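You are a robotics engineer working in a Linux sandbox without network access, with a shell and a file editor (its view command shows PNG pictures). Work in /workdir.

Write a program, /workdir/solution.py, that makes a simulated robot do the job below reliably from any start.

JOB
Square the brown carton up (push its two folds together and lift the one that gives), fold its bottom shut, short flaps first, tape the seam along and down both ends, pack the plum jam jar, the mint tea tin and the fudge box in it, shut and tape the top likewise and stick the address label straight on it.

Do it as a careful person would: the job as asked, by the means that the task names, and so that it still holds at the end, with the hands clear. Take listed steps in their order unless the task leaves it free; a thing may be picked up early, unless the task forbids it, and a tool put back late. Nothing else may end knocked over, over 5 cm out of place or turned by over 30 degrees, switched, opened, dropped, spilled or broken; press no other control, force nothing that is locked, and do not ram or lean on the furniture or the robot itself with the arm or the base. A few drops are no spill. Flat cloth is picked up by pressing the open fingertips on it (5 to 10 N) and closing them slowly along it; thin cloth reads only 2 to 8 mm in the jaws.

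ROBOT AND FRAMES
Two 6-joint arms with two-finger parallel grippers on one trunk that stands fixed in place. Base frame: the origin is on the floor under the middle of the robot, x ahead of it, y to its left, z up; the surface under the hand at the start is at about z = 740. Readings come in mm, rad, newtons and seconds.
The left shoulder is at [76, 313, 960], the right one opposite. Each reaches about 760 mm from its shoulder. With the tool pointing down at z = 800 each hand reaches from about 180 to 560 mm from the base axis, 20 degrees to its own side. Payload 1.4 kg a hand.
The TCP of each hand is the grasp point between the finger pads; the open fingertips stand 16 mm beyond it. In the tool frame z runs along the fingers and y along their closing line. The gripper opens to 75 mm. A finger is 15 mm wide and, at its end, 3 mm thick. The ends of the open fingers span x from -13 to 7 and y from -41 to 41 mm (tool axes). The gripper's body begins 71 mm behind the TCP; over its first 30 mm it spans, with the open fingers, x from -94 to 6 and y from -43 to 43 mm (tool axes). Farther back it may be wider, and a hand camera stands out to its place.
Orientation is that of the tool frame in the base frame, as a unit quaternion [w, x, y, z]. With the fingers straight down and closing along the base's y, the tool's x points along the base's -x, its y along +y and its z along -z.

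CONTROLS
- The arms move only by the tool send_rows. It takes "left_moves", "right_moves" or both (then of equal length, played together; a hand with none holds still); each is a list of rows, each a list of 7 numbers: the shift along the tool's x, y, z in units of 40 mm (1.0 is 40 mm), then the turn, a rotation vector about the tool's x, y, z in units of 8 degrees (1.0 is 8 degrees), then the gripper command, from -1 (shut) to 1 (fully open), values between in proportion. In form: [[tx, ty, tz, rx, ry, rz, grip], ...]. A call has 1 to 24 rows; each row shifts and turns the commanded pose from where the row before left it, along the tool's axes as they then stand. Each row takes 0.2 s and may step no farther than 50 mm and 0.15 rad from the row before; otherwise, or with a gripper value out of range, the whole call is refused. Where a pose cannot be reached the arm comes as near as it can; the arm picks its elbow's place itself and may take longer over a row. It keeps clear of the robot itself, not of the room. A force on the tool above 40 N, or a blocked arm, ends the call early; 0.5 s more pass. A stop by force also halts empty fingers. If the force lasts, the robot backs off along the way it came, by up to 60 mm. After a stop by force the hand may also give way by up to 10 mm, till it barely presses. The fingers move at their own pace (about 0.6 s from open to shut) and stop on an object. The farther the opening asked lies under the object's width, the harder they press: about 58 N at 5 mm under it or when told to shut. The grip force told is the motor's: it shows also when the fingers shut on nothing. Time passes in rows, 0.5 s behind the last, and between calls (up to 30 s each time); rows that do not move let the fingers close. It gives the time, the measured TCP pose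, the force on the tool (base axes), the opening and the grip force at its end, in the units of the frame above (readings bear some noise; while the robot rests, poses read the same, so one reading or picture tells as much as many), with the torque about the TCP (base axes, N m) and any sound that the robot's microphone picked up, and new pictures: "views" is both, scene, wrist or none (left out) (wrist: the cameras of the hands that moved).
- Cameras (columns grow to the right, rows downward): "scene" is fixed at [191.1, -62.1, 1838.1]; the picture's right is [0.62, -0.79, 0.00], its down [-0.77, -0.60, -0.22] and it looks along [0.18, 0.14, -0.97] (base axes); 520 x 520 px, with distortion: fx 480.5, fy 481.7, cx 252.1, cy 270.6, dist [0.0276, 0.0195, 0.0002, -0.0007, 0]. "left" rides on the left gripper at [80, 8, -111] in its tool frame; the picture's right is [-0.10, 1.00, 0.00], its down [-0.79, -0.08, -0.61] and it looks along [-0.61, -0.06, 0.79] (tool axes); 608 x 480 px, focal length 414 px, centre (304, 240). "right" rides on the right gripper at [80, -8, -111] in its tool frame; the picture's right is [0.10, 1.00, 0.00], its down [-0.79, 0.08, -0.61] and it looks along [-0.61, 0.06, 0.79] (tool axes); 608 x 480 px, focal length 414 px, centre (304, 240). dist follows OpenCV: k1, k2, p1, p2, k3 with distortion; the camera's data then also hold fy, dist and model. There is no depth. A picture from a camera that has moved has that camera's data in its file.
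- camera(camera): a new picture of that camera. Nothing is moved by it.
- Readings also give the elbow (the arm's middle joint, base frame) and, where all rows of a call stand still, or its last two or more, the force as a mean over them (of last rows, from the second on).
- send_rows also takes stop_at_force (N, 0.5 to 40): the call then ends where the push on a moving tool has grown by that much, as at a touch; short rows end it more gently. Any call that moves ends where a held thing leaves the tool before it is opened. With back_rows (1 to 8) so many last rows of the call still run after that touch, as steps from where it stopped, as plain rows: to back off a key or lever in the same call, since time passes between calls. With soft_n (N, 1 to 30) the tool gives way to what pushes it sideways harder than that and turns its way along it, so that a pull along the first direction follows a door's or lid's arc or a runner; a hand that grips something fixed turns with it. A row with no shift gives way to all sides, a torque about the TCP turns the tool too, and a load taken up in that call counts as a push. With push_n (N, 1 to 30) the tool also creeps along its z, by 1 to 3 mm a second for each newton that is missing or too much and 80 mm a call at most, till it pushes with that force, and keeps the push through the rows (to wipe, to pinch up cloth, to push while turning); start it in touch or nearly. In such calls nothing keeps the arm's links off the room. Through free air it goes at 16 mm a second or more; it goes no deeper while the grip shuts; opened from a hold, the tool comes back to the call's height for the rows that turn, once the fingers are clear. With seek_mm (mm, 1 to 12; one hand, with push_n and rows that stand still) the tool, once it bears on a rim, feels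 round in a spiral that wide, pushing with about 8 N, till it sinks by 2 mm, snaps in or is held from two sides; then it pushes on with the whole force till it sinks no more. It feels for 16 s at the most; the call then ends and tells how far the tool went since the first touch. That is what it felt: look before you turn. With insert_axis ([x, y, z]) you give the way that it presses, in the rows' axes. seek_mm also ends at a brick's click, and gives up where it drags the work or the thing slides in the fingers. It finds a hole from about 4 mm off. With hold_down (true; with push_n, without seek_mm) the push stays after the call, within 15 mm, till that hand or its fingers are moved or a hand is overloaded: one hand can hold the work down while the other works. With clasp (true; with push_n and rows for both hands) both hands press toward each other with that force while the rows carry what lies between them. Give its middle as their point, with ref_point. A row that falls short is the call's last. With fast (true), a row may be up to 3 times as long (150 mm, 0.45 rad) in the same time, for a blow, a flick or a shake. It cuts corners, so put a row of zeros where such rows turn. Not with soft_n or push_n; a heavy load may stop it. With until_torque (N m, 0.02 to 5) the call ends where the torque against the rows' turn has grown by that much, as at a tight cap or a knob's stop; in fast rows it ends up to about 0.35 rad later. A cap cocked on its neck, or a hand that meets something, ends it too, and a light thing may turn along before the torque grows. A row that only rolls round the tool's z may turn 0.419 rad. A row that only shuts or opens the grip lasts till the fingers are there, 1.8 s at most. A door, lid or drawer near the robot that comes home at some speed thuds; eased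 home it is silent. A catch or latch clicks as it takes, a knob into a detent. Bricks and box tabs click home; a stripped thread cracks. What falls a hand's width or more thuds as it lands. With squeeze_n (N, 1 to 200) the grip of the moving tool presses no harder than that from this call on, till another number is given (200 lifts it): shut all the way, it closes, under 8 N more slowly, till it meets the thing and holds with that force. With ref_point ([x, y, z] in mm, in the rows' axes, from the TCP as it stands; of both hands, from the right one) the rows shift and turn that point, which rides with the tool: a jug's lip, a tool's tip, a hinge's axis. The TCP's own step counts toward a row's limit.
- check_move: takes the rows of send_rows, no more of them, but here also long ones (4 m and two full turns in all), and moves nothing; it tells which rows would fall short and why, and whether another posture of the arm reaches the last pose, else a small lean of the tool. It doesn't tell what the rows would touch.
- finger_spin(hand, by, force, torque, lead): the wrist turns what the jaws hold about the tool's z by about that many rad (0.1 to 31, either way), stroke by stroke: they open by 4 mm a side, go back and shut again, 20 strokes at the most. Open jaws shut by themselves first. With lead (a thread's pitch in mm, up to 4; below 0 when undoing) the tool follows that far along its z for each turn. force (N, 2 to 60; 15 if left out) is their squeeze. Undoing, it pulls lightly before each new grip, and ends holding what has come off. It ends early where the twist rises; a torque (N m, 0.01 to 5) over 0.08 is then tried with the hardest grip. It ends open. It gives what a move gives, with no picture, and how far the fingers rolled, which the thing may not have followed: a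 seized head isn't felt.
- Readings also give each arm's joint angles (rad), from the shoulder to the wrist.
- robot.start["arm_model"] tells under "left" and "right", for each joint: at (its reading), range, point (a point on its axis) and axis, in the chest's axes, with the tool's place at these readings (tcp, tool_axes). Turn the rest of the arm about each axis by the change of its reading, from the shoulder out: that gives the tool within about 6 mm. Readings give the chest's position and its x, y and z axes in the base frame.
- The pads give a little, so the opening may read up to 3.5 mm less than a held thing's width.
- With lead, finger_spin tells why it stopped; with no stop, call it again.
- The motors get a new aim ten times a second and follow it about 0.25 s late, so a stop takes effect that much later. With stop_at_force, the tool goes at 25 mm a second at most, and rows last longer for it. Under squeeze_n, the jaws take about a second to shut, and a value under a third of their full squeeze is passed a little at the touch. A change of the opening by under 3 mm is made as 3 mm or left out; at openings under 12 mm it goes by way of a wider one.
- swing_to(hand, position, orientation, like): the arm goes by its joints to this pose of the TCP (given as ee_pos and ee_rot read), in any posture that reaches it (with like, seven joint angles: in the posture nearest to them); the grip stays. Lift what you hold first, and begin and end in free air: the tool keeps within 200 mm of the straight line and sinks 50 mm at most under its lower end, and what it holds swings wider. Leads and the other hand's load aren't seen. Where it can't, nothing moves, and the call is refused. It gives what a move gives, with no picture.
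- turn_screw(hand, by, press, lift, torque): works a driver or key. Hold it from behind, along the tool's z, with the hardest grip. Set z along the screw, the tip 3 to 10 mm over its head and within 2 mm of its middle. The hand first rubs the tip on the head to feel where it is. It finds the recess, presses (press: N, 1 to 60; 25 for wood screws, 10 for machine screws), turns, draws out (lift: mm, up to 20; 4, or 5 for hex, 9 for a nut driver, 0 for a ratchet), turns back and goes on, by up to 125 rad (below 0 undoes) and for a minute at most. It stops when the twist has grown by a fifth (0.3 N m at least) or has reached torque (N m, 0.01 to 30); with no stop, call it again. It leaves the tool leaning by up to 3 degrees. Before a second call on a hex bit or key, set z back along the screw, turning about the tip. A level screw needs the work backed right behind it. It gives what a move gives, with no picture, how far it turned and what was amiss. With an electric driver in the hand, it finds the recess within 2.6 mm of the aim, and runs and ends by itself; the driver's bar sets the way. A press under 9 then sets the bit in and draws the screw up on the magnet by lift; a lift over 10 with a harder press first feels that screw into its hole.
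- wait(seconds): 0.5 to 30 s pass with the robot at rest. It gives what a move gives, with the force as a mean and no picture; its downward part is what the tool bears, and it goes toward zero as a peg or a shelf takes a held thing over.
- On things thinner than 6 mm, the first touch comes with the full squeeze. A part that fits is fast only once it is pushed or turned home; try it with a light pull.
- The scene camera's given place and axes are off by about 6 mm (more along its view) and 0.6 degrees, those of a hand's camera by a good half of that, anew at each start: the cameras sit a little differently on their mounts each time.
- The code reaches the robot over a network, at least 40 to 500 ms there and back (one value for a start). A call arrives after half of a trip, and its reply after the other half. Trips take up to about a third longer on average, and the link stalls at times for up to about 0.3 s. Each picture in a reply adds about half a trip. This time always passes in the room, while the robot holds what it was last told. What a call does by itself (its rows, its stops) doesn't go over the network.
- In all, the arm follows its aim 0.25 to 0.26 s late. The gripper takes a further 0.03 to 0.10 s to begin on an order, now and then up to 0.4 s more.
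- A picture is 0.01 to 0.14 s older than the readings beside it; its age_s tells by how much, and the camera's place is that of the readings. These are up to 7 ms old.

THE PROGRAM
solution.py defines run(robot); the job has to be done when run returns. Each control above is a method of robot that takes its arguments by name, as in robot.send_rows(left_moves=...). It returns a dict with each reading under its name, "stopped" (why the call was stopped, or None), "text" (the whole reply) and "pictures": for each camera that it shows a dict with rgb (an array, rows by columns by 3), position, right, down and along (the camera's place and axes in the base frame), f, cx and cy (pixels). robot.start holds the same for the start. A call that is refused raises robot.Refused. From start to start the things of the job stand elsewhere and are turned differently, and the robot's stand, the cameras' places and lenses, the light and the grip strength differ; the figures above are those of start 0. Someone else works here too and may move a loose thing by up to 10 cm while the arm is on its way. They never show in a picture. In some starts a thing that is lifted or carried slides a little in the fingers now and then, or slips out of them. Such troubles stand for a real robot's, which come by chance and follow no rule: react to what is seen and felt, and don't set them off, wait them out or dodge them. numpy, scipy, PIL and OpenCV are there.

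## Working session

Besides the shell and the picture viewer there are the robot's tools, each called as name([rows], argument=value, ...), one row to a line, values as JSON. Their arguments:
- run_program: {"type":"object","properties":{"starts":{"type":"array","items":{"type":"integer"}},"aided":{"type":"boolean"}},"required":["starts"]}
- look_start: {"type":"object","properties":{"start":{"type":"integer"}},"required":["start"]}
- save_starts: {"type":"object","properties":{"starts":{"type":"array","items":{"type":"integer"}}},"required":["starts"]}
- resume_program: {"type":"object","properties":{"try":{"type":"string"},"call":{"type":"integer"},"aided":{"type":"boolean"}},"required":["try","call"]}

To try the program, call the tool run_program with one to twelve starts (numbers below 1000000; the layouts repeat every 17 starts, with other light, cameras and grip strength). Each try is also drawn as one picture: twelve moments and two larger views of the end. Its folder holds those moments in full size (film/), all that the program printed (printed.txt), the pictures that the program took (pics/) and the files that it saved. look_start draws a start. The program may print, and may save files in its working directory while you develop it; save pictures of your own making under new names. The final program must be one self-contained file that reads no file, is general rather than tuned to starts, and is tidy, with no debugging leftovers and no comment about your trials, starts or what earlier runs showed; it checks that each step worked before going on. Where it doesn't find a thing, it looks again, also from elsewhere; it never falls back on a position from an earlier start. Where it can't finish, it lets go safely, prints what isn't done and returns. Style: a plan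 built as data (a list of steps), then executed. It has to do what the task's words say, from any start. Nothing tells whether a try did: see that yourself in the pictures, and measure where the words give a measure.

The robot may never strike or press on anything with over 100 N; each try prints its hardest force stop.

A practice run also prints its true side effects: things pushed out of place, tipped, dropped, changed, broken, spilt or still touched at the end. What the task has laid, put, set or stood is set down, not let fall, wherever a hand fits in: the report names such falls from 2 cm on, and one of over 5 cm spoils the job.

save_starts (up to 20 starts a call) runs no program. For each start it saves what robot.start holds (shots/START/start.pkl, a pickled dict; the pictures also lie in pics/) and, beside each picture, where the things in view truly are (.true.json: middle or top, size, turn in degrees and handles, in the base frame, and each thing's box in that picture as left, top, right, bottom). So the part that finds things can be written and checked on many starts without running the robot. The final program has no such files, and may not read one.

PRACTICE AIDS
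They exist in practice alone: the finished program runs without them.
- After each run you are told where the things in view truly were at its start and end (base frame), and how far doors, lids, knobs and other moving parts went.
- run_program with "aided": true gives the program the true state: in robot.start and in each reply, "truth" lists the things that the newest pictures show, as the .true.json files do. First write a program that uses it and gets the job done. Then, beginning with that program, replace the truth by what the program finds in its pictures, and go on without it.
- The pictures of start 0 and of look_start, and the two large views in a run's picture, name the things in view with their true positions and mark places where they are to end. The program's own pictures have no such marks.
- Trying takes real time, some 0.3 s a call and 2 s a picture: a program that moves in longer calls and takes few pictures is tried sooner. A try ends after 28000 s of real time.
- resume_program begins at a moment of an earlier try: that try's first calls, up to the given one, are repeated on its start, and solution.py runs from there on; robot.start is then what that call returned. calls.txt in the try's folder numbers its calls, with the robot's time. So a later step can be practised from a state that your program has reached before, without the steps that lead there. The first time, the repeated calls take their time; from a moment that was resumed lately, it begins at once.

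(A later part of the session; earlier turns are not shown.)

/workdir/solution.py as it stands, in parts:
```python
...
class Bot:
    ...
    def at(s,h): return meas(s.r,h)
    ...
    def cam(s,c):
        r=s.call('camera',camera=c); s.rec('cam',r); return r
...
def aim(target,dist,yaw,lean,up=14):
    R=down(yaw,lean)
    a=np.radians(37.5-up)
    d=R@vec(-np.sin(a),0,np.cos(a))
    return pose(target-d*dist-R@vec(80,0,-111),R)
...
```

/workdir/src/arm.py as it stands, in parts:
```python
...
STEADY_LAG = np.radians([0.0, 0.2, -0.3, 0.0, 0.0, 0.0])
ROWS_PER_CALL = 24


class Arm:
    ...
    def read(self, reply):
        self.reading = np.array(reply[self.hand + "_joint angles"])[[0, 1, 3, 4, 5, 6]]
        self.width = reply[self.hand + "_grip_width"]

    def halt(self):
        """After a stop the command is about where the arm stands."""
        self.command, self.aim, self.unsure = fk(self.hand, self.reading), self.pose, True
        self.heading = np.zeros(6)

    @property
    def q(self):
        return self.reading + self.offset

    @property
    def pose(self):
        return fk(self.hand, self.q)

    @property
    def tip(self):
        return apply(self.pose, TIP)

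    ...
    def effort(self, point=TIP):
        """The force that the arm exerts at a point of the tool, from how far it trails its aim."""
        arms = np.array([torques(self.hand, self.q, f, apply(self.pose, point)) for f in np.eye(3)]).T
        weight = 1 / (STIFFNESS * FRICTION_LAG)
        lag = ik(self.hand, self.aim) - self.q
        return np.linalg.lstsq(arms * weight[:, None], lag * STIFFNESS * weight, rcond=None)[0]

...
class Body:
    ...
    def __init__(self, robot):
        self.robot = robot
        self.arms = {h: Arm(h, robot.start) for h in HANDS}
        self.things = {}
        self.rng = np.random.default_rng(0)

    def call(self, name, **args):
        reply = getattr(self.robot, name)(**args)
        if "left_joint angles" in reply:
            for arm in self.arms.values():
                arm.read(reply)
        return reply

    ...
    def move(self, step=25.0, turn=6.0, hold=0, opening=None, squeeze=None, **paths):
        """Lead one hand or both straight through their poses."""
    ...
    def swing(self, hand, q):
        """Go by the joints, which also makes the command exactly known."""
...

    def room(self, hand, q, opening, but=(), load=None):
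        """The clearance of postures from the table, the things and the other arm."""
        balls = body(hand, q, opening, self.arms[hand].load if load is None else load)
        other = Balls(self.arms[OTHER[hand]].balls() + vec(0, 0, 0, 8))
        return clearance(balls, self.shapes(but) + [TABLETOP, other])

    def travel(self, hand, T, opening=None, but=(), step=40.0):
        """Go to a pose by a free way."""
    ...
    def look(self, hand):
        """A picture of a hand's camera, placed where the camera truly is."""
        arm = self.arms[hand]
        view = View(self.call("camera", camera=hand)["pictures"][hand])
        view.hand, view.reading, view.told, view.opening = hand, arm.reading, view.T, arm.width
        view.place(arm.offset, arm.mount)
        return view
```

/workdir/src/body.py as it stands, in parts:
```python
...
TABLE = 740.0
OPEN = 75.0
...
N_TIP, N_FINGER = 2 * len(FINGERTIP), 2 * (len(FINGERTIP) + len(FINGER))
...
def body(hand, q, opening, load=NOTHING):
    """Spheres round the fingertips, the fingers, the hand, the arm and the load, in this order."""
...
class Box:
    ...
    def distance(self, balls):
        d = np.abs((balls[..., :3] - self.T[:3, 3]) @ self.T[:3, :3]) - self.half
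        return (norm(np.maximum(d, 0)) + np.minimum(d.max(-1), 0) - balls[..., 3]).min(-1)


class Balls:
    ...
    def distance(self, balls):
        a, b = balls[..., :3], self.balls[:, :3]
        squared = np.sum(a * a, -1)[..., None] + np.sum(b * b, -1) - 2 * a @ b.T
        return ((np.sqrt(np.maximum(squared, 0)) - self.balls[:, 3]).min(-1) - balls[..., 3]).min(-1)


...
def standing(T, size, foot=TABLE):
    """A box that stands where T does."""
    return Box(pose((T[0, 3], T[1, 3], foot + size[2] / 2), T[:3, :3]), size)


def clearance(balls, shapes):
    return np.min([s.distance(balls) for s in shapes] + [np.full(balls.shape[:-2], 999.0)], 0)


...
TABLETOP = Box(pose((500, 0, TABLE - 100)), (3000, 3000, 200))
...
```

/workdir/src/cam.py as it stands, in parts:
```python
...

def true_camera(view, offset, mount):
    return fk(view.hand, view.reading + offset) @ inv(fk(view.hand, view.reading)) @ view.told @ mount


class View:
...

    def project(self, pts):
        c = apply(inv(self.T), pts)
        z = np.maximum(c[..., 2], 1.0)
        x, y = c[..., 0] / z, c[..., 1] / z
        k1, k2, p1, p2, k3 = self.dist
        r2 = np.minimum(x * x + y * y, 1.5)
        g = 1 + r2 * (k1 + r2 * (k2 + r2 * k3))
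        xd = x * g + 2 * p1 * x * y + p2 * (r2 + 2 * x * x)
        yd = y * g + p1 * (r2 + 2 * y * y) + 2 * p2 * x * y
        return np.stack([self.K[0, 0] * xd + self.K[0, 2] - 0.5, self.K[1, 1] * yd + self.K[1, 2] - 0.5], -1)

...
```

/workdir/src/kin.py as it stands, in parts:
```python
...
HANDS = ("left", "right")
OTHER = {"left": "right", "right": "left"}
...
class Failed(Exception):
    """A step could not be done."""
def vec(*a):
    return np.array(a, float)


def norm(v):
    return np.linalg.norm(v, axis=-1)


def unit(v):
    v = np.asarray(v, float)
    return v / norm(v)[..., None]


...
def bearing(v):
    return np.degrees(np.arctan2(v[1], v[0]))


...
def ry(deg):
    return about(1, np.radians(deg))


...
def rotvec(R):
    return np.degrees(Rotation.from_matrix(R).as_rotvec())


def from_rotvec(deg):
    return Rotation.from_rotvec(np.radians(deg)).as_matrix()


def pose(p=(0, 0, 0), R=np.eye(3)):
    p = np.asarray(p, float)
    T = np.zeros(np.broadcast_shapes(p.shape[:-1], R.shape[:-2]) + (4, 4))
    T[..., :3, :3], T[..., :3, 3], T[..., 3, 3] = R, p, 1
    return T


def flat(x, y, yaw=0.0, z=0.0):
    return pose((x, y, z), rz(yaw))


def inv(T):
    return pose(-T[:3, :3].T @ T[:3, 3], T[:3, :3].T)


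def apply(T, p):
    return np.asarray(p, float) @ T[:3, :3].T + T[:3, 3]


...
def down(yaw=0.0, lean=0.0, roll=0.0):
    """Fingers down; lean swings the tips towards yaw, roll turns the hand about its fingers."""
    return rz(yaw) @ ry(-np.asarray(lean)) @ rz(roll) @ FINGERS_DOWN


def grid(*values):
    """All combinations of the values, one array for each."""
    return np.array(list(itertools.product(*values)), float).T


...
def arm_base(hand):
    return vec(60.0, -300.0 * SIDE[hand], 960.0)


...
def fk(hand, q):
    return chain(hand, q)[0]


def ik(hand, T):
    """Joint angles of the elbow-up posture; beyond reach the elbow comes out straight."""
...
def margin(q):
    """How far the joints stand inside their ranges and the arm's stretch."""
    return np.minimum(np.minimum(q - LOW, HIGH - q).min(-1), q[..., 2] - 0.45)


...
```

View /workdir/pics/m.png

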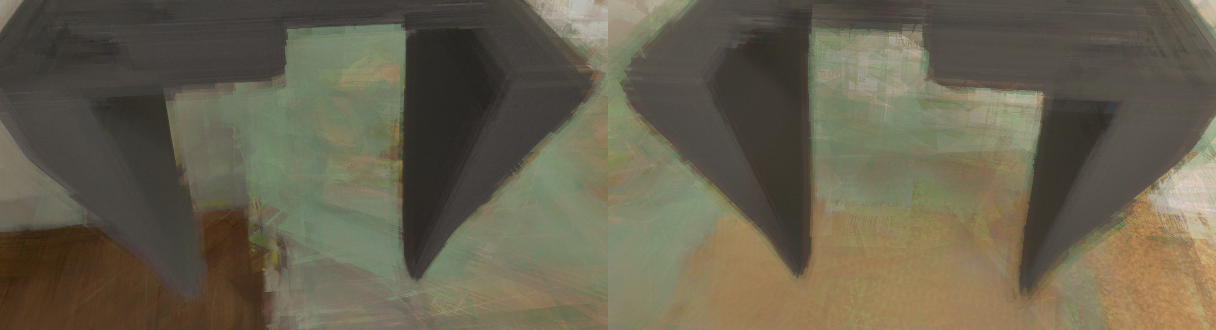

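```bash
cd /workdir; cat > src/calib.py <<'E'

# ---------------------------------------------------------------- self-calibration

SEEN_TIPS = np.array([[1.0, -38.5, 16.0], [1.0, 38.5, 16.0]])


def feature_tracks(views):
    """Rows of (point, view, column, row) for spots that show in several pictures."""
    sift, found = cv2.SIFT_create(1800, contrastThreshold=0.015), []
    for view in views:
        keys, d = sift.detectAndCompute(cv2.cvtColor(view.rgb, cv2.COLOR_RGB2GRAY), view.free_mask())
        d = np.zeros((0, 128), np.float32) if d is None else d
        found.append((np.reshape([k.pt for k in keys], (-1, 2)) - 0.25, np.sqrt(d / d.sum(1, keepdims=True))))
    parent = {}

    def root(a):
        while parent.setdefault(a, a) != a:
            a = parent[a]
        return a

    for i, j in itertools.combinations(range(len(views)), 2):
        if min(len(found[i][0]), len(found[j][0])) < 12:
            continue
        ra, rb = unit(views[i].rays(found[i][0])), unit(views[j].rays(found[j][0]))
        planes = unit(np.cross(ra, views[j].T[:3, 3] - views[i].T[:3, 3]))
        d = np.where(np.abs(planes @ rb.T) < 0.14, 1 - found[i][1] @ found[j][1].T, 1.0)
        best, two = d.argmin(1), np.partition(d, 1, axis=1)
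        a = np.nonzero((two[:, 0] < 0.62 * two[:, 1]) & (d.argmin(0)[best] == np.arange(len(d))))[0]
        if len(a) < 12:
            continue
        _, fits = cv2.findEssentialMat(found[i][0][a], found[j][0][best[a]], views[i].K, cv2.RANSAC, 0.999, 0.8)
        if fits is not None and fits.sum() >= max(12, 0.3 * len(a)):
            for k in a[fits.ravel() > 0]:
                parent[root((i, k))] = root((j, best[k]))
    groups = {}
    for a in list(parent):
        groups.setdefault(root(a), []).append(a)
    used, rows = np.zeros(len(views)), []
    for n, group in enumerate(sorted(groups.values(), key=len, reverse=True)):
        among = [i for i, _ in group]
        if len(set(among)) == len(among) and used[among].min() < 120:
            used[among] += 1
            rows += [(n, i, *found[i][0][k]) for i, k in group]
    return np.reshape(rows, (-1, 4))


def triangulate(cameras, point, view, rays):
    """The points, and by how much (rad) each ray misses its point."""
    R, origin = cameras[view, :3, :3], cameras[view, :3, 3]
    d = unit(np.einsum("nij,nj->ni", R, rays))
    across = np.eye(3) - d[:, :, None] * d[:, None, :]
    A, b = np.zeros((point.max() + 1, 3, 3)), np.zeros((point.max() + 1, 3))
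    np.add.at(A, point, across)
    np.add.at(b, point, np.einsum("nij,nj->ni", across, origin))
    P = np.linalg.solve(A + 1e-9 * np.eye(3), b[..., None])[..., 0]
    c = np.einsum("nji,nj->ni", R, P[point] - origin)
    return P, c[:, :2] / np.maximum(c[:, 2:], 50) - rays[:, :2]


def fingertip_pixels(views):
    """Where the open fingers end: they are dark in every picture, the background is not."""
    bright = np.sort([v.rgb.max(2) for v in views], 0)[-2].astype(np.float32)
    bright, tips = cv2.GaussianBlur(bright, (0, 0), 0.7), []
    for u, v in views[0].project(apply(fk(views[0].hand, views[0].reading), SEEN_TIPS)).astype(int):
        patch = cv2.resize(bright[v - 30:v + 40, u - 35:u + 35], None, fx=4, fy=4)
        dark = patch < (np.percentile(patch, 3) + np.median(patch[:120])) / 2 + 5
        _, labels = cv2.connectedComponents(dark.astype(np.uint8))
        rows, cols = np.nonzero(labels == np.bincount(labels[-1][dark[-1]], minlength=1).argmax())
        end = rows < rows.min() + 8
        tips.append((u - 35 + (cols[end].mean() - 1.5) / 4, v - 30 + (rows.min() - 1.5) / 4))
    return np.array(tips)


def calibrate(views, arms):
    """Fit each arm's joint offsets and camera mount so that its pictures agree with each other and the table."""
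    tracks = feature_tracks(views)
    if len(tracks) < 300:
        raise Failed("the pictures share too little to calibrate the arms")
    first = [next(v for v in views if v.hand == h) for h in HANDS]
    tips = [fingertip_pixels([v for v in views if v.hand == h]) for h in HANDS]
    tips = [v.rays(px) @ v.T[:3, :3] for v, px in zip(first, tips)]
    told = [inv(fk(v.hand, v.reading)) @ v.told for v in views]
    side = np.array([HANDS.index(v.hand) for v in views])
    readings, told = np.array([v.reading for v in views]), np.array(told)
    spread = np.r_[np.tile([3, 0.7, 0.7, 3, 3, 3, 2, 2, 2, 0.25, 0.25, 0.25], 2), np.full(6 * len(views), 0.15)]

    def unpack(x):
        own, play = (x * spread)[:24].reshape(2, 12), (x * spread)[24:].reshape(-1, 6)
        mounts = pose(own[:, 6:9], from_rotvec(own[:, 9:]))
        q = readings + np.radians(own[side, :6] + play)
        tools = np.where(side[:, None, None], fk("right", q), fk("left", q))
        return np.radians(own[:, :6]), mounts, tools @ told @ mounts[side]

    def misses(x):
        _, mounts, cameras = unpack(x)
        P, miss = triangulate(cameras, point, view, rays)
        seen = [apply(inv(told[side == k][0] @ mounts[k]), SEEN_TIPS) for k in (0, 1)]
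        fingers = np.vstack([c[:, :2] / c[:, 2:] - t[:, :2] for c, t in zip(seen, tips)])
        return np.r_[miss.ravel() / 0.0012, fingers.ravel() / 0.003, (P[level, 2] - TABLE) / 4], P, miss

    x, level = np.zeros(len(spread)), []
    point, view = np.unique(tracks[:, 0], return_inverse=True)[1], tracks[:, 1].astype(int)
    rays = np.c_[(tracks[:, 2:] + 0.5 - first[0].K[:2, 2]) / first[0].K[0, 0], np.ones(len(tracks))]
    for n, scale in enumerate((20, 10, 6, 4, 3, 2, 2, 2, 2)):
        if n > 4:
            _, P, miss = misses(x)
            sharp = np.bincount(point, norm(miss)) / np.bincount(point) < 0.002
            level = np.nonzero(sharp & (np.abs(P[:, 2] - TABLE) < (12 if n < 7 else 4)))[0]
        free = np.eye(len(x))[:24 if n < 4 else None]
        e = misses(x)[0]
        w = 1 / np.sqrt(1 + (e / scale) ** 2)
        J = np.array([(misses(x + 1e-3 * d)[0] - e) * w for d in free]) / 1e-3
        x = x - np.linalg.solve(J @ J.T + np.eye(len(free)), J @ (e * w) + free @ x) @ free
    offsets, mounts, cameras = unpack(x)
    _, P, miss = misses(x)
    if np.median(norm(miss)) > 0.002:
        raise Failed("the arms' pictures do not agree")
    for k, h in enumerate(HANDS):
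        arms[h].recalibrate(offsets[k], mounts[k])
    for v, T in zip(views, cameras):
        v.T = T
    return P[np.bincount(point, norm(miss)) / np.bincount(point) < 0.002]
E
python3 - <<'E'
s=open('/workdir/src/cam.py').read()
s=s.replace('''    def project(self''','''    def free_mask(self, pad=4.0):
        """255 where the hand's own gripper does not show."""
        mask = np.full(self.rgb.shape[:2], 255, np.uint8)
        seen = inv(self.told) @ fk(self.hand, self.reading)
        for s in (1, -1):
            corners = [(x, s * (self.opening / 2 + y), z) for x, z, thick in JAW_OUTLINE for y in (-pad, thick + pad)]
            c = apply(seen, corners) + vec(0, -pad, 0)
            px = c[:, :2] / c[:, 2:] * self.K[0, 0] + self.K[:2, 2]
            cv2.fillConvexPoly(mask, cv2.convexHull(px.astype(np.int32)), 0)
        mask[-105:] = 0
        return mask

    def project(self''')
s=s.replace('''def true_camera''','''JAW_OUTLINE = ((3, 16, 3), (-10, 16, 3), (3, -52, 24), (-96, -52, 24))


def true_camera''')
open('/workdir/src/cam.py','w').write(s)
s=open('/workdir/src/arm.py').read()
s=s.replace('''    @property
    def q(self)''','''    def recalibrate(self, offset, mount):
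        self.aim = fk(self.hand, ik(self.hand, self.aim) - self.offset + offset)
        self.offset, self.mount = offset, mount

    @property
    def q(self)''')
s+='''
    def choose(self, hand, paths, opening, cost=0.0, but=(), touching=(), load=None, want=15.0):
        """Of the paths (options by poses) the one that the arm does with most to spare, and its worth."""
        q = ik(hand, paths)
        reach = margin(q).min(-1)
        worth = np.minimum(reach, 0.3) / 0.3 - cost - 10 * (reach < 0.09)
        fit = np.nonzero(reach >= 0.09)[0]
        for part in np.array_split(fit, len(fit) * q.shape[1] // 3000 + 1):
            room = self.room(hand, q[part], opening, but, load, touching).min(-1, initial=999.0)
            worth[part] += 2 * np.minimum(room, want) / want - 5 * (room < 0) - 3
        return worth.argmax(), worth.max()

    def look_at(self, hand, target, distance, yaw=None, dip=55.0, roll=0.0, opening=OPEN, but=()):
        """A picture of the target from about that far, looking along yaw and down by dip."""
        if yaw is None:
            yaw = bearing(target - arm_base(hand))
        far, turn, tilt, twist = grid((0.85, 1, 1.2), range(-60, 61, 15), range(-24, 25, 12), range(-60, 61, 30))
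        R = down(yaw + turn, 90 - dip - tilt, roll + twist) @ ry(SIGHT_ANGLE)
        sight = down(yaw + turn, 90 - dip - tilt)[:, :, 2]
        eye = target - sight * (distance * far)[:, None]
        poses = pose(eye - R @ CAMERA_PLACE, R)
        line = np.linspace(eye, target, 8, axis=1)[:, :-1]
        hidden = Balls(self.arms[OTHER[hand]].balls()).distance(np.concatenate([line, line[..., :1] * 0 + 50], -1)) < 0
        cost = np.abs(turn) / 90 + np.abs(tilt) / 50 + np.abs(twist) / 100 + 2 * np.abs(far - 1) + 2 * hidden
        k, worth = self.choose(hand, poses[:, None], opening, cost, but, want=35)
        if worth < -5:
            raise Failed("no place to look from")
        self.travel(hand, poses[k], opening, but)
        self.move(hold=1, **{hand: poses[k]})
        return self.look(hand)
'''
s=s.replace('''    def room(self, hand, q, opening, but=(), load=None):
        """The clearance of postures from the table, the things and the other arm."""
        balls = body(hand, q, opening, self.arms[hand].load if load is None else load)
        other = Balls(self.arms[OTHER[hand]].balls() + vec(0, 0, 0, 8))
        return clearance(balls, self.shapes(but) + [TABLETOP, other])
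''','''    def room(self, hand, q, opening, but=(), load=None, touching=()):
        """The clearance of postures from the things and the other arm; the fingers may be touching some."""
        balls = body(hand, q, opening, self.arms[hand].load if load is None else load)
        shapes = self.shapes(tuple(but) + tuple(touching))
        if "arm" not in but:
            shapes.append(Balls(self.arms[OTHER[hand]].balls() + vec(0, 0, 0, 8)))
        touched = [s for name in touching for s in self.things[name]]
        return np.minimum(clearance(balls, shapes), clearance(balls[..., N_FINGER:, :], touched))
''')
s=s.replace("self.things = {}",'self.things = {"table": [TABLETOP]}')
s=s.replace("ROWS_PER_CALL = 24","ROWS_PER_CALL = 24\nCAMERA_PLACE = vec(80, 0, -111)\nSIGHT_ANGLE = 21.0")
open('/workdir/src/arm.py','w').write(s)
E
cat > src/survey.py <<'E'

# ---------------------------------------------------------------- first look round

UNEXPLORED = [standing(flat(500, 0), (2000, 2000, 85)), standing(flat(800, 0), (420, 900, 275)),
              standing(flat(420, -630, -45), (230, 520, 275))]
SURVEY = [  # hand, target, distance, yaw, dip, roll
    ("left", (510, 370, 770), 380, 10, 55, 0),
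    ("left", (520, 330, 770), 380, 40, 50, -60),
    ("left", (690, 100, 820), 430, -15, 25, 45),
    ("left", (700, 0, 850), 400, -45, 25, -50),
    ("left", (700, 0, 830), 480, -10, 40, 0),
    ("left", (430, 50, 745), 430, -40, 55, 0),
    ("left", (450, 50, 745), 400, -80, 50, 30),
    ("left", (520, -150, 780), 450, -35, 35, -60),
    ("left", (700, -50, 850), 480, -30, 10, 70),
    ("left", (540, 330, 770), 360, -20, 50, 50),
    ("right", (420, -480, 760), 400, -25, 55, 0),
    ("right", (480, -330, 780), 370, -30, 50, 50),
    ("right", (500, -290, 790), 350, 20, 55, -50),
    ("right", (690, -100, 820), 430, 15, 25, -45),
    ("right", (700, 0, 850), 400, 45, 25, 50),
    ("right", (700, 0, 830), 480, 10, 40, 0),
    ("right", (430, 0, 745), 430, 40, 55, 0),
    ("right", (450, 0, 745), 400, 80, 50, -30),
    ("right", (700, 50, 850), 480, 30, 10, -70),
    ("right", (470, -400, 770), 380, 0, 45, 0),
]


def survey(job):
    job.things["unexplored"] = UNEXPLORED
    for hand in HANDS:
        job.swing(hand, job.arms[hand].q)
    job.views = [job.look_at(hand, vec(*target), *how) for hand, target, *how in SURVEY]
    job.points = calibrate(job.views, job.arms)
E
cat > exp/dev.py <<'E'

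# ================================================================ development only
import pickle, json, os, time, traceback
np.set_printoptions(precision=1,suppress=True,linewidth=170)
_log=open('out.txt','w')
def print(*a): _log.write(' '.join(str(x) for x in a)+'\n'); _log.flush()
RESUME=None
class Spy:
    def __init__(s,robot,n): s.robot=robot; s.start=robot.start; s.n=n; s.log=[]; s.Refused=robot.Refused; s.last=robot.start
    def __getattr__(s,name):
        def f(**kw):
            r=getattr(s.robot,name)(**kw); s.n+=1; s.last=r
            s.log.append(dict(n=s.n,name=name,r={k:v for k,v in r.items() if k!='pictures'}))
            if r.get('stopped'): print('  STOP',s.n,r['stopped'][:150])
            for l in r.get('text','').split('\n')[1:]:
                if ':' not in l[:50] and l.strip() or 'sound' in l or 'heard' in l: print('  NOTE',s.n,l[:150])
            return r
        return f
class _P(pickle.Pickler):
    def reducer_override(s,o):
        if isinstance(o,type) and globals().get(o.__name__) is o and o.__module__==Spy.__module__: return (_cls,(o.__name__,))
        return NotImplemented
    def persistent_id(s,o): return '_cls' if o is _cls else None
def _cls(n): return globals()[n]
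class _U(pickle.Unpickler):
    def persistent_load(s,p): return _cls
def mark(job,name):
    d=dict(job.__dict__); d.pop('robot')
    with open(f'state_{name}.pkl','wb') as f: _P(f).dump((job.robot.n,d))
    print('== mark',name,'call',job.robot.n,'t',[e['r']['time_s'] for e in [{'r':{'time_s':0}}]+job.robot.log if 'time_s' in e['r']][-1],'real %.0f'%(time.time()-_t0))
def load_state(run,name):
    import glob
    return _U(open(glob.glob(f'/workdir/runs/{run:03d}_*')[0]+f'/state_{name}.pkl','rb')).load()
_t0=time.time()
def show(job,*hs):
    for h in hs or HANDS:
        a=job.arms[h]; print('  ',job.robot.n,h[0],'tip',a.tip,'e',a.pose[:3,3]-a.aim[:3,3],rotvec(a.pose[:3,:3]@a.aim[:3,:3].T),'F',a.effort(),'w',a.width)
def truth(job,cam='scene'):
    return {t['name']:t for t in job.call('camera',camera=cam).get('truth',[])}
def angles(t):
    o=[]
    for n,e in t.items():
        if n=='brown carton': o.append('C%s y%s t%s'%([int(x) for x in e['centre']],e['yaw'],e['tilt']))
        elif n.startswith('brown carton') and 'now' in e and (abs(e['now'])>3 or 'wall' in n) and n[13:]!='back wall': o.append(''.join(w[0] for w in n.split()[2:])+'=%d'%e['now'])
    print('     A',' '.join(sorted(o)))
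def run(robot):
    job=JOB(robot); job.robot=Spy(robot,0)
    if RESUME:
        job.robot.n,d=load_state(*RESUME); job.__dict__.update(d)
    try: main(job)
    except Exception: print(traceback.format_exc()[-900:])
    finally: pickle.dump(job.robot.log,open('log.pkl','wb'))
JOB=Body
E
cat > tools/b <<'E'
#!/bin/bash
cd /workdir; cat $(cat src/ORDER) exp/dev.py $1 > solution.py; python3 tools/dry ${2:-4}
E
echo "src/kin.py src/cam.py src/body.py src/arm.py src/calib.py src/survey.py" > src/ORDER
cat > tools/dry <<'E'
#!/usr/bin/env python3
# dry run of solution.py against a robot that goes where it is told
import os,sys,pickle,glob,numpy as np
if sys.argv[1]=='no': compile(open('/workdir/solution.py').read(),'s','exec'); sys.exit()
os.makedirs('/tmp/dry',exist_ok=True); os.chdir('/tmp/dry')
g={'__name__':'sol'}; exec(compile(open('/workdir/solution.py').read(),'solution.py','exec'),g)
class Fake:
    class Refused(Exception): pass
    def __init__(s):
        s.start=pickle.load(open(f'/workdir/shots/{sys.argv[1]}/start.pkl','rb')); s.truth=[]
        if g['RESUME']:
            n=g['load_state'](*g['RESUME'])[0]; print('resume',os.path.basename(glob.glob('/workdir/runs/%03d_*'%g['RESUME'][0])[0]),'call',n)
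    def __getattr__(s,n):
        def f(**kw):
            r=dict(s.start); r['stopped']=None; r['text']=''
            for k,rows in kw.items():
                if k.endswith('_moves'):
                    a=np.array(rows); assert len(a)<=24
                    if np.linalg.norm(a[:,:3],axis=1).max()>1.25 or np.linalg.norm(a[:,3:6],axis=1).max()>1.07: print('row too long',np.linalg.norm(a[:,:3],axis=1).max(),np.linalg.norm(a[:,3:6],axis=1).max())
            for h,a in J[0].arms.items():
                q=g['ik'](h,a.aim)-a.offset
                if n=='swing_to' and kw['hand']==h: q=np.delete(kw['like'],2)
                r[h+'_joint angles']=np.insert(q,2,0); r[h+'_grip_width']=a.opening
            return r
        return f
J=[]; m=g['main']
def main(job): J.append(job); m(job)
g['main']=main; g['DRY']=True
g['run'](Fake())
L=open('out.txt').read().split('\n')
t=[i for i,l in enumerate(L) if 'Traceback' in l or l.startswith('  File')]
print('\n'.join([l for l in L if l.startswith('#')]+(L[t[0]:][-9:] if t else [])))
E
cat > exp/s1.py <<'E'
def main(job):
    job.things["unexplored"] = UNEXPLORED
    for hand in HANDS: job.swing(hand, job.arms[hand].q)
    job.views=[]
    for hand, target, *how in SURVEY:
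        job.views.append(job.look_at(hand, vec(*target), *how)); show(job,hand)
        print('#',hand,np.degrees(job.arms[hand].q).round(),job.arms[hand].tip.round())
    mark(job,'pics')
    job.points = calibrate(job.views, job.arms)
    mark(job,'survey')
E
time tools/b exp/s1.py
```

```text
# left [-8. 12. 88. 66. 90.  1.] [405. 351. 978.]
# left [ 26.  20.  89.  67. 124.  -4.] [408. 247. 958.]
# left [  3.  -0. 123.  10.  66.  34.] [458. 185. 960.]
# left [ 23.   9. 112.   6.  88. -62.] [528. 138. 975.]
# left [ 40.  11.  89.  44. 109.  24.] [ 426.   48. 1014.]
# left [31.  4. 93. 69. 88. -8.] [326. 137. 994.]
# left [ 15.  20.  81.  70.  73. -64.] [426. 185. 958.]
# left [ 72.  16.  99.  38. 130. -24.] [309. -36. 966.]
# left [  1.  14. 145. -44.  43.  56.] [434. 138. 918.]
# left [-27.  28.  79.  68.  60.  -2.] [435. 394. 945.]
# right [-27.  -2. 101.  67.  89.  -2.] [ 313. -430.  985.]
# right [ 25.  17.  89.  72. 120.  10.] [ 382. -245.  963.]
# right [-13.   0. 108.  51.  73.  45.] [ 398. -297.  967.]
# right [  3.  -0. 123.  10.  66.  34.] [ 458. -185.  960.]
# right [ 23.   9. 112.   6.  88. -62.] [ 528. -138.  975.]
# right [ 40.  11.  89.  44. 109.  24.] [ 426.  -48. 1014.]
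# right [39. 11. 86. 70. 90. -1.] [326. -87. 994.]
# right [ 17.  26.  76.  71.  67. -20.] [ 405. -134.  956.]
# right [  1.  14. 145. -44.  43.  56.] [ 434. -138.  918.]
# right [-23. -10. 117.  51.  81. -21.] [ 329. -400.  956.]
  File "solution.py", line 671, in calibrate
    tips = [fingertip_pixels([v for v in views if v.hand == h]) for h in HANDS]
            ~~~~~~~~~~~~~~~~^^^^^^^^^^^^^^^^^^^^^^^^^^^^^^^^^^^
  File "solution.py", line 656, in fingertip_pixels
    patch = cv2.resize(bright[v - 30:v + 40, u - 35:u + 35], None, fx=4, fy=4)
cv2.error: OpenCV(4.12.0) /io/opencv/modules/imgproc/src/resize.cpp:4208: error: (-215:Assertion failed) !ssize.empty() in function 'resize'



real	0m3.630s
user	0m5.521s
sys	0m0.288s
```

```bash
cd /workdir && ls && cat src/ORDER && wc -l src/*.py exp/*.py tools/* 2>/dev/null | tail -50 && cat src/kin.py src/cam.py
```

```text
__pycache__
exp
old
pics
runs
shots
solution.py
src
start0
tools
src/kin.py src/cam.py src/body.py src/arm.py src/calib.py src/survey.py
   202 src/arm.py
   133 src/body.py
   122 src/calib.py
    60 src/cam.py
   196 src/kin.py
    35 src/survey.py
   121 exp/base.py
    25 exp/c1.py
    53 exp/dev.py
    65 exp/e1.py
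    31 exp/e2.py
    20 exp/e3.py
    24 exp/e4.py
    16 exp/e5.py
    12 exp/e6.py
    25 exp/e7.py
    20 exp/e8.py
    17 exp/e9.py
    10 exp/s1.py
     2 tools/b
    54 tools/ba.py
     4 tools/build.sh
     9 tools/common.py
    18 tools/crop.py
    32 tools/dry
     2 tools/last
    17 tools/mont.py
    18 tools/ortho.py
    73 tools/truth.pkl
  1416 total
import itertools

import cv2
import numpy as np
from scipy.optimize import least_squares
from scipy.spatial.transform import Rotation

# ---------------------------------------------------------------- geometry (mm, degrees)

X, Y, Z = np.eye(3)
HANDS = ("left", "right")
OTHER = {"left": "right", "right": "left"}
FINGERS_DOWN = np.diag([-1.0, 1.0, -1.0])


class Failed(Exception):
    """A step could not be done."""


def vec(*a):
    return np.array(a, float)


def norm(v):
    return np.linalg.norm(v, axis=-1)


def unit(v):
    v = np.asarray(v, float)
    return v / norm(v)[..., None]


def sin(deg):
    return np.sin(np.radians(deg))


def cos(deg):
    return np.cos(np.radians(deg))


def bearing(v):
    return np.degrees(np.arctan2(v[1], v[0]))


def wrap(deg, period=360.0):
    return (deg + period / 2) % period - period / 2


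def about(k, rad):
    """Rotation matrices about the k-th axis."""
    c, s = np.cos(rad), np.sin(rad)
    i, j = (k + 1) % 3, (k + 2) % 3
    R = np.zeros(np.shape(rad) + (3, 3))
    R[..., k, k] = 1
    R[..., i, i] = R[..., j, j] = c
    R[..., i, j], R[..., j, i] = -s, s
    return R


def rx(deg):
    return about(0, np.radians(deg))


def ry(deg):
    return about(1, np.radians(deg))


def rz(deg):
    return about(2, np.radians(deg))


def rotvec(R):
    return np.degrees(Rotation.from_matrix(R).as_rotvec())


def from_rotvec(deg):
    return Rotation.from_rotvec(np.radians(deg)).as_matrix()


def pose(p=(0, 0, 0), R=np.eye(3)):
    p = np.asarray(p, float)
    T = np.zeros(np.broadcast_shapes(p.shape[:-1], R.shape[:-2]) + (4, 4))
    T[..., :3, :3], T[..., :3, 3], T[..., 3, 3] = R, p, 1
    return T


def flat(x, y, yaw=0.0, z=0.0):
    return pose((x, y, z), rz(yaw))


def inv(T):
    return pose(-T[:3, :3].T @ T[:3, 3], T[:3, :3].T)


def apply(T, p):
    return np.asarray(p, float) @ T[:3, :3].T + T[:3, 3]


def shifted(T, d):
    return pose(T[..., :3, 3] + d, T[..., :3, :3])


def blend(A, B, s):
    return pose(A[:3, 3] * (1 - s) + B[:3, 3] * s,
                A[:3, :3] @ from_rotvec(s * rotvec(A[:3, :3].T @ B[:3, :3])))


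def gap(A, B):
    """Distance and angle between two poses."""
    return norm(A[:3, 3] - B[:3, 3]), norm(rotvec(A[:3, :3].T @ B[:3, :3]))


def axes_zx(z, x):
    z = unit(z)
    x = unit(x - z * np.sum(x * z, -1, keepdims=True))
    return np.stack([x, np.cross(z, x), z], -1)


def down(yaw=0.0, lean=0.0, roll=0.0):
    """Fingers down; lean swings the tips towards yaw, roll turns the hand about its fingers."""
    return rz(yaw) @ ry(-np.asarray(lean)) @ rz(roll) @ FINGERS_DOWN


def grid(*values):
    """All combinations of the values, one array for each."""
    return np.array(list(itertools.product(*values)), float).T


# ---------------------------------------------------------------- arm model (joints in rad)

SIDE = {"left": -1.0, "right": 1.0}
LOW = vec(-2.583, -1.536, 0.035, -1.536, 0.035, -2.059)
HIGH = vec(3.019, 2.059, 3.054, 1.536, 3.107, 2.059)
STIFFNESS = vec(80, 80, 80, 10, 10, 10)
UPPER, FORE, FORE_UP, WRIST, REACH, CRANK = 264.0, 245.0, 60.0, 74.0, 166.3, 44.0
TOOL_AT_ZERO = np.column_stack([-Z, Y, X])


def arm_base(hand):
    return vec(60.0, -300.0 * SIDE[hand], 960.0)


def chain(hand, q):
    """Tool pose, a point on each joint's axis, and each axis."""
    s, q = SIDE[hand], np.moveaxis(q, -1, 0)
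    R1 = about(2, s * q[0])
    shoulder = arm_base(hand) + R1 @ (20.0 * X)
    elbow = shoulder + R1 @ about(1, q[1]) @ (UPPER * Z)
    pitch = q[1] + q[2] - np.pi / 2
    wrist = elbow + R1 @ about(1, pitch) @ vec(FORE, 0, FORE_UP)
    R4 = R1 @ about(1, pitch + q[3])
    centre = wrist + R4 @ (WRIST * X)
    R = R4 @ about(2, -s * (q[4] - np.pi / 2)) @ about(0, s * q[5]) @ TOOL_AT_ZERO
    across = R1[..., 1]
    points = np.stack([0 * centre + arm_base(hand), shoulder, elbow, wrist, centre, centre], -2)
    axes = np.stack([s * R1[..., 2], across, across, across, -s * R4[..., 2], s * R[..., 2]], -2)
    return pose(centre + R @ vec(CRANK, 0, REACH), R), points, axes


def fk(hand, q):
    return chain(hand, q)[0]


def ik(hand, T):
    """Joint angles of the elbow-up posture; beyond reach the elbow comes out straight."""
    s, R = SIDE[hand], T[..., :3, :3]
    w = T[..., :3, 3] - R @ vec(CRANK, 0, REACH) - arm_base(hand)
    a = np.arctan2(w[..., 1], w[..., 0])
    M = about(2, -a) @ R @ TOOL_AT_ZERO.T
    pitch = np.arctan2(-M[..., 2, 0], M[..., 0, 0])
    pitch = pitch + 2 * np.pi * (pitch < -np.pi / 2)
    r = norm(w[..., :2]) - 20.0 - WRIST * np.cos(pitch)
    h = w[..., 2] + WRIST * np.sin(pitch)
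    d, fore = np.hypot(r, h), np.hypot(FORE, FORE_UP)
    q2 = np.arctan2(r, h) - np.arccos(np.clip((UPPER**2 + d * d - fore**2) / (2 * UPPER * d), -1, 1))
    q3 = np.arccos(np.clip((d * d - UPPER**2 - fore**2) / (2 * UPPER * fore), -1, 1)) + np.arctan2(FORE_UP, FORE)
    return np.stack([s * a, q2, q3, pitch - q2 - q3 + np.pi / 2,
                     np.pi / 2 - s * np.arcsin(np.clip(M[..., 1, 0], -1, 1)),
                     s * np.arctan2(-M[..., 1, 2], M[..., 1, 1])], -1)


def margin(q):
    """How far the joints stand inside their ranges and the arm's stretch."""
    return np.minimum(np.minimum(q - LOW, HIGH - q).min(-1), q[..., 2] - 0.45)


def torques(hand, q, force, point):
    _, p, a = chain(hand, q)
    lever = (np.asarray(point)[..., None, :] - p) / 1000.0
    return np.sum(a * np.cross(lever, np.asarray(force)[..., None, :]), -1)


def loaded(hand, T, force, point):
    """The aim with which the soft arm stands at T while it exerts force at a point of the tool."""
    q = ik(hand, T)
    return fk(hand, q + torques(hand, q, force, T[..., :3, :3] @ point + T[..., :3, 3]) / STIFFNESS)

# ---------------------------------------------------------------- cameras


JAW_OUTLINE = ((3, 16, 3), (-10, 16, 3), (3, -52, 24), (-96, -52, 24))


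def true_camera(view, offset, mount):
    return fk(view.hand, view.reading + offset) @ inv(fk(view.hand, view.reading)) @ view.told @ mount


class View:
    """One picture with the camera that took it."""

    def __init__(self, pic):
        self.rgb = np.asarray(pic["rgb"])
        self.K = np.array([[pic["f"], 0, pic["cx"]], [0, pic.get("fy", pic["f"]), pic["cy"]], [0, 0, 1.0]])
        self.dist = np.array(pic.get("dist", np.zeros(5)), float)
        u, _, vt = np.linalg.svd(np.column_stack([pic["right"], pic["down"], pic["along"]]))
        self.T = pose(pic["position"], u @ vt)

    def place(self, offset, mount):
        self.T = true_camera(self, offset, mount)

    def free_mask(self, pad=4.0):
        """255 where the hand's own gripper does not show."""
        mask = np.full(self.rgb.shape[:2], 255, np.uint8)
        seen = inv(self.told) @ fk(self.hand, self.reading)
        for s in (1, -1):
            corners = [(x, s * (self.opening / 2 + y), z) for x, z, thick in JAW_OUTLINE for y in (-pad, thick + pad)]
            c = apply(seen, corners) + vec(0, -pad, 0)
            px = c[:, :2] / c[:, 2:] * self.K[0, 0] + self.K[:2, 2]
            cv2.fillConvexPoly(mask, cv2.convexHull(px.astype(np.int32)), 0)
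        mask[-105:] = 0
        return mask

    def project(self, pts):
        c = apply(inv(self.T), pts)
        z = np.maximum(c[..., 2], 1.0)
        x, y = c[..., 0] / z, c[..., 1] / z
        k1, k2, p1, p2, k3 = self.dist
        r2 = np.minimum(x * x + y * y, 1.5)
        g = 1 + r2 * (k1 + r2 * (k2 + r2 * k3))
        xd = x * g + 2 * p1 * x * y + p2 * (r2 + 2 * x * x)
        yd = y * g + p1 * (r2 + 2 * y * y) + 2 * p2 * x * y
        return np.stack([self.K[0, 0] * xd + self.K[0, 2] - 0.5, self.K[1, 1] * yd + self.K[1, 2] - 0.5], -1)

    def rays(self, px):
        px = np.asarray(px, float)
        n = cv2.undistortPoints((px + 0.5).reshape(-1, 1, 2), self.K, self.dist).reshape(px.shape)
        return np.concatenate([n, np.ones(px.shape[:-1] + (1,))], -1) @ self.T[:3, :3].T

    def on_level(self, px, z):
        d = self.rays(px)
        return self.T[:3, 3] + d * ((z - self.T[2, 3]) / d[..., 2])[..., None]

    def sample(self, pts, img=None, border=0):
        px = self.project(pts).astype(np.float32)
        return cv2.remap(self.rgb if img is None else img, px[..., 0], px[..., 1], cv2.INTER_LINEAR,
                         borderValue=border)
```

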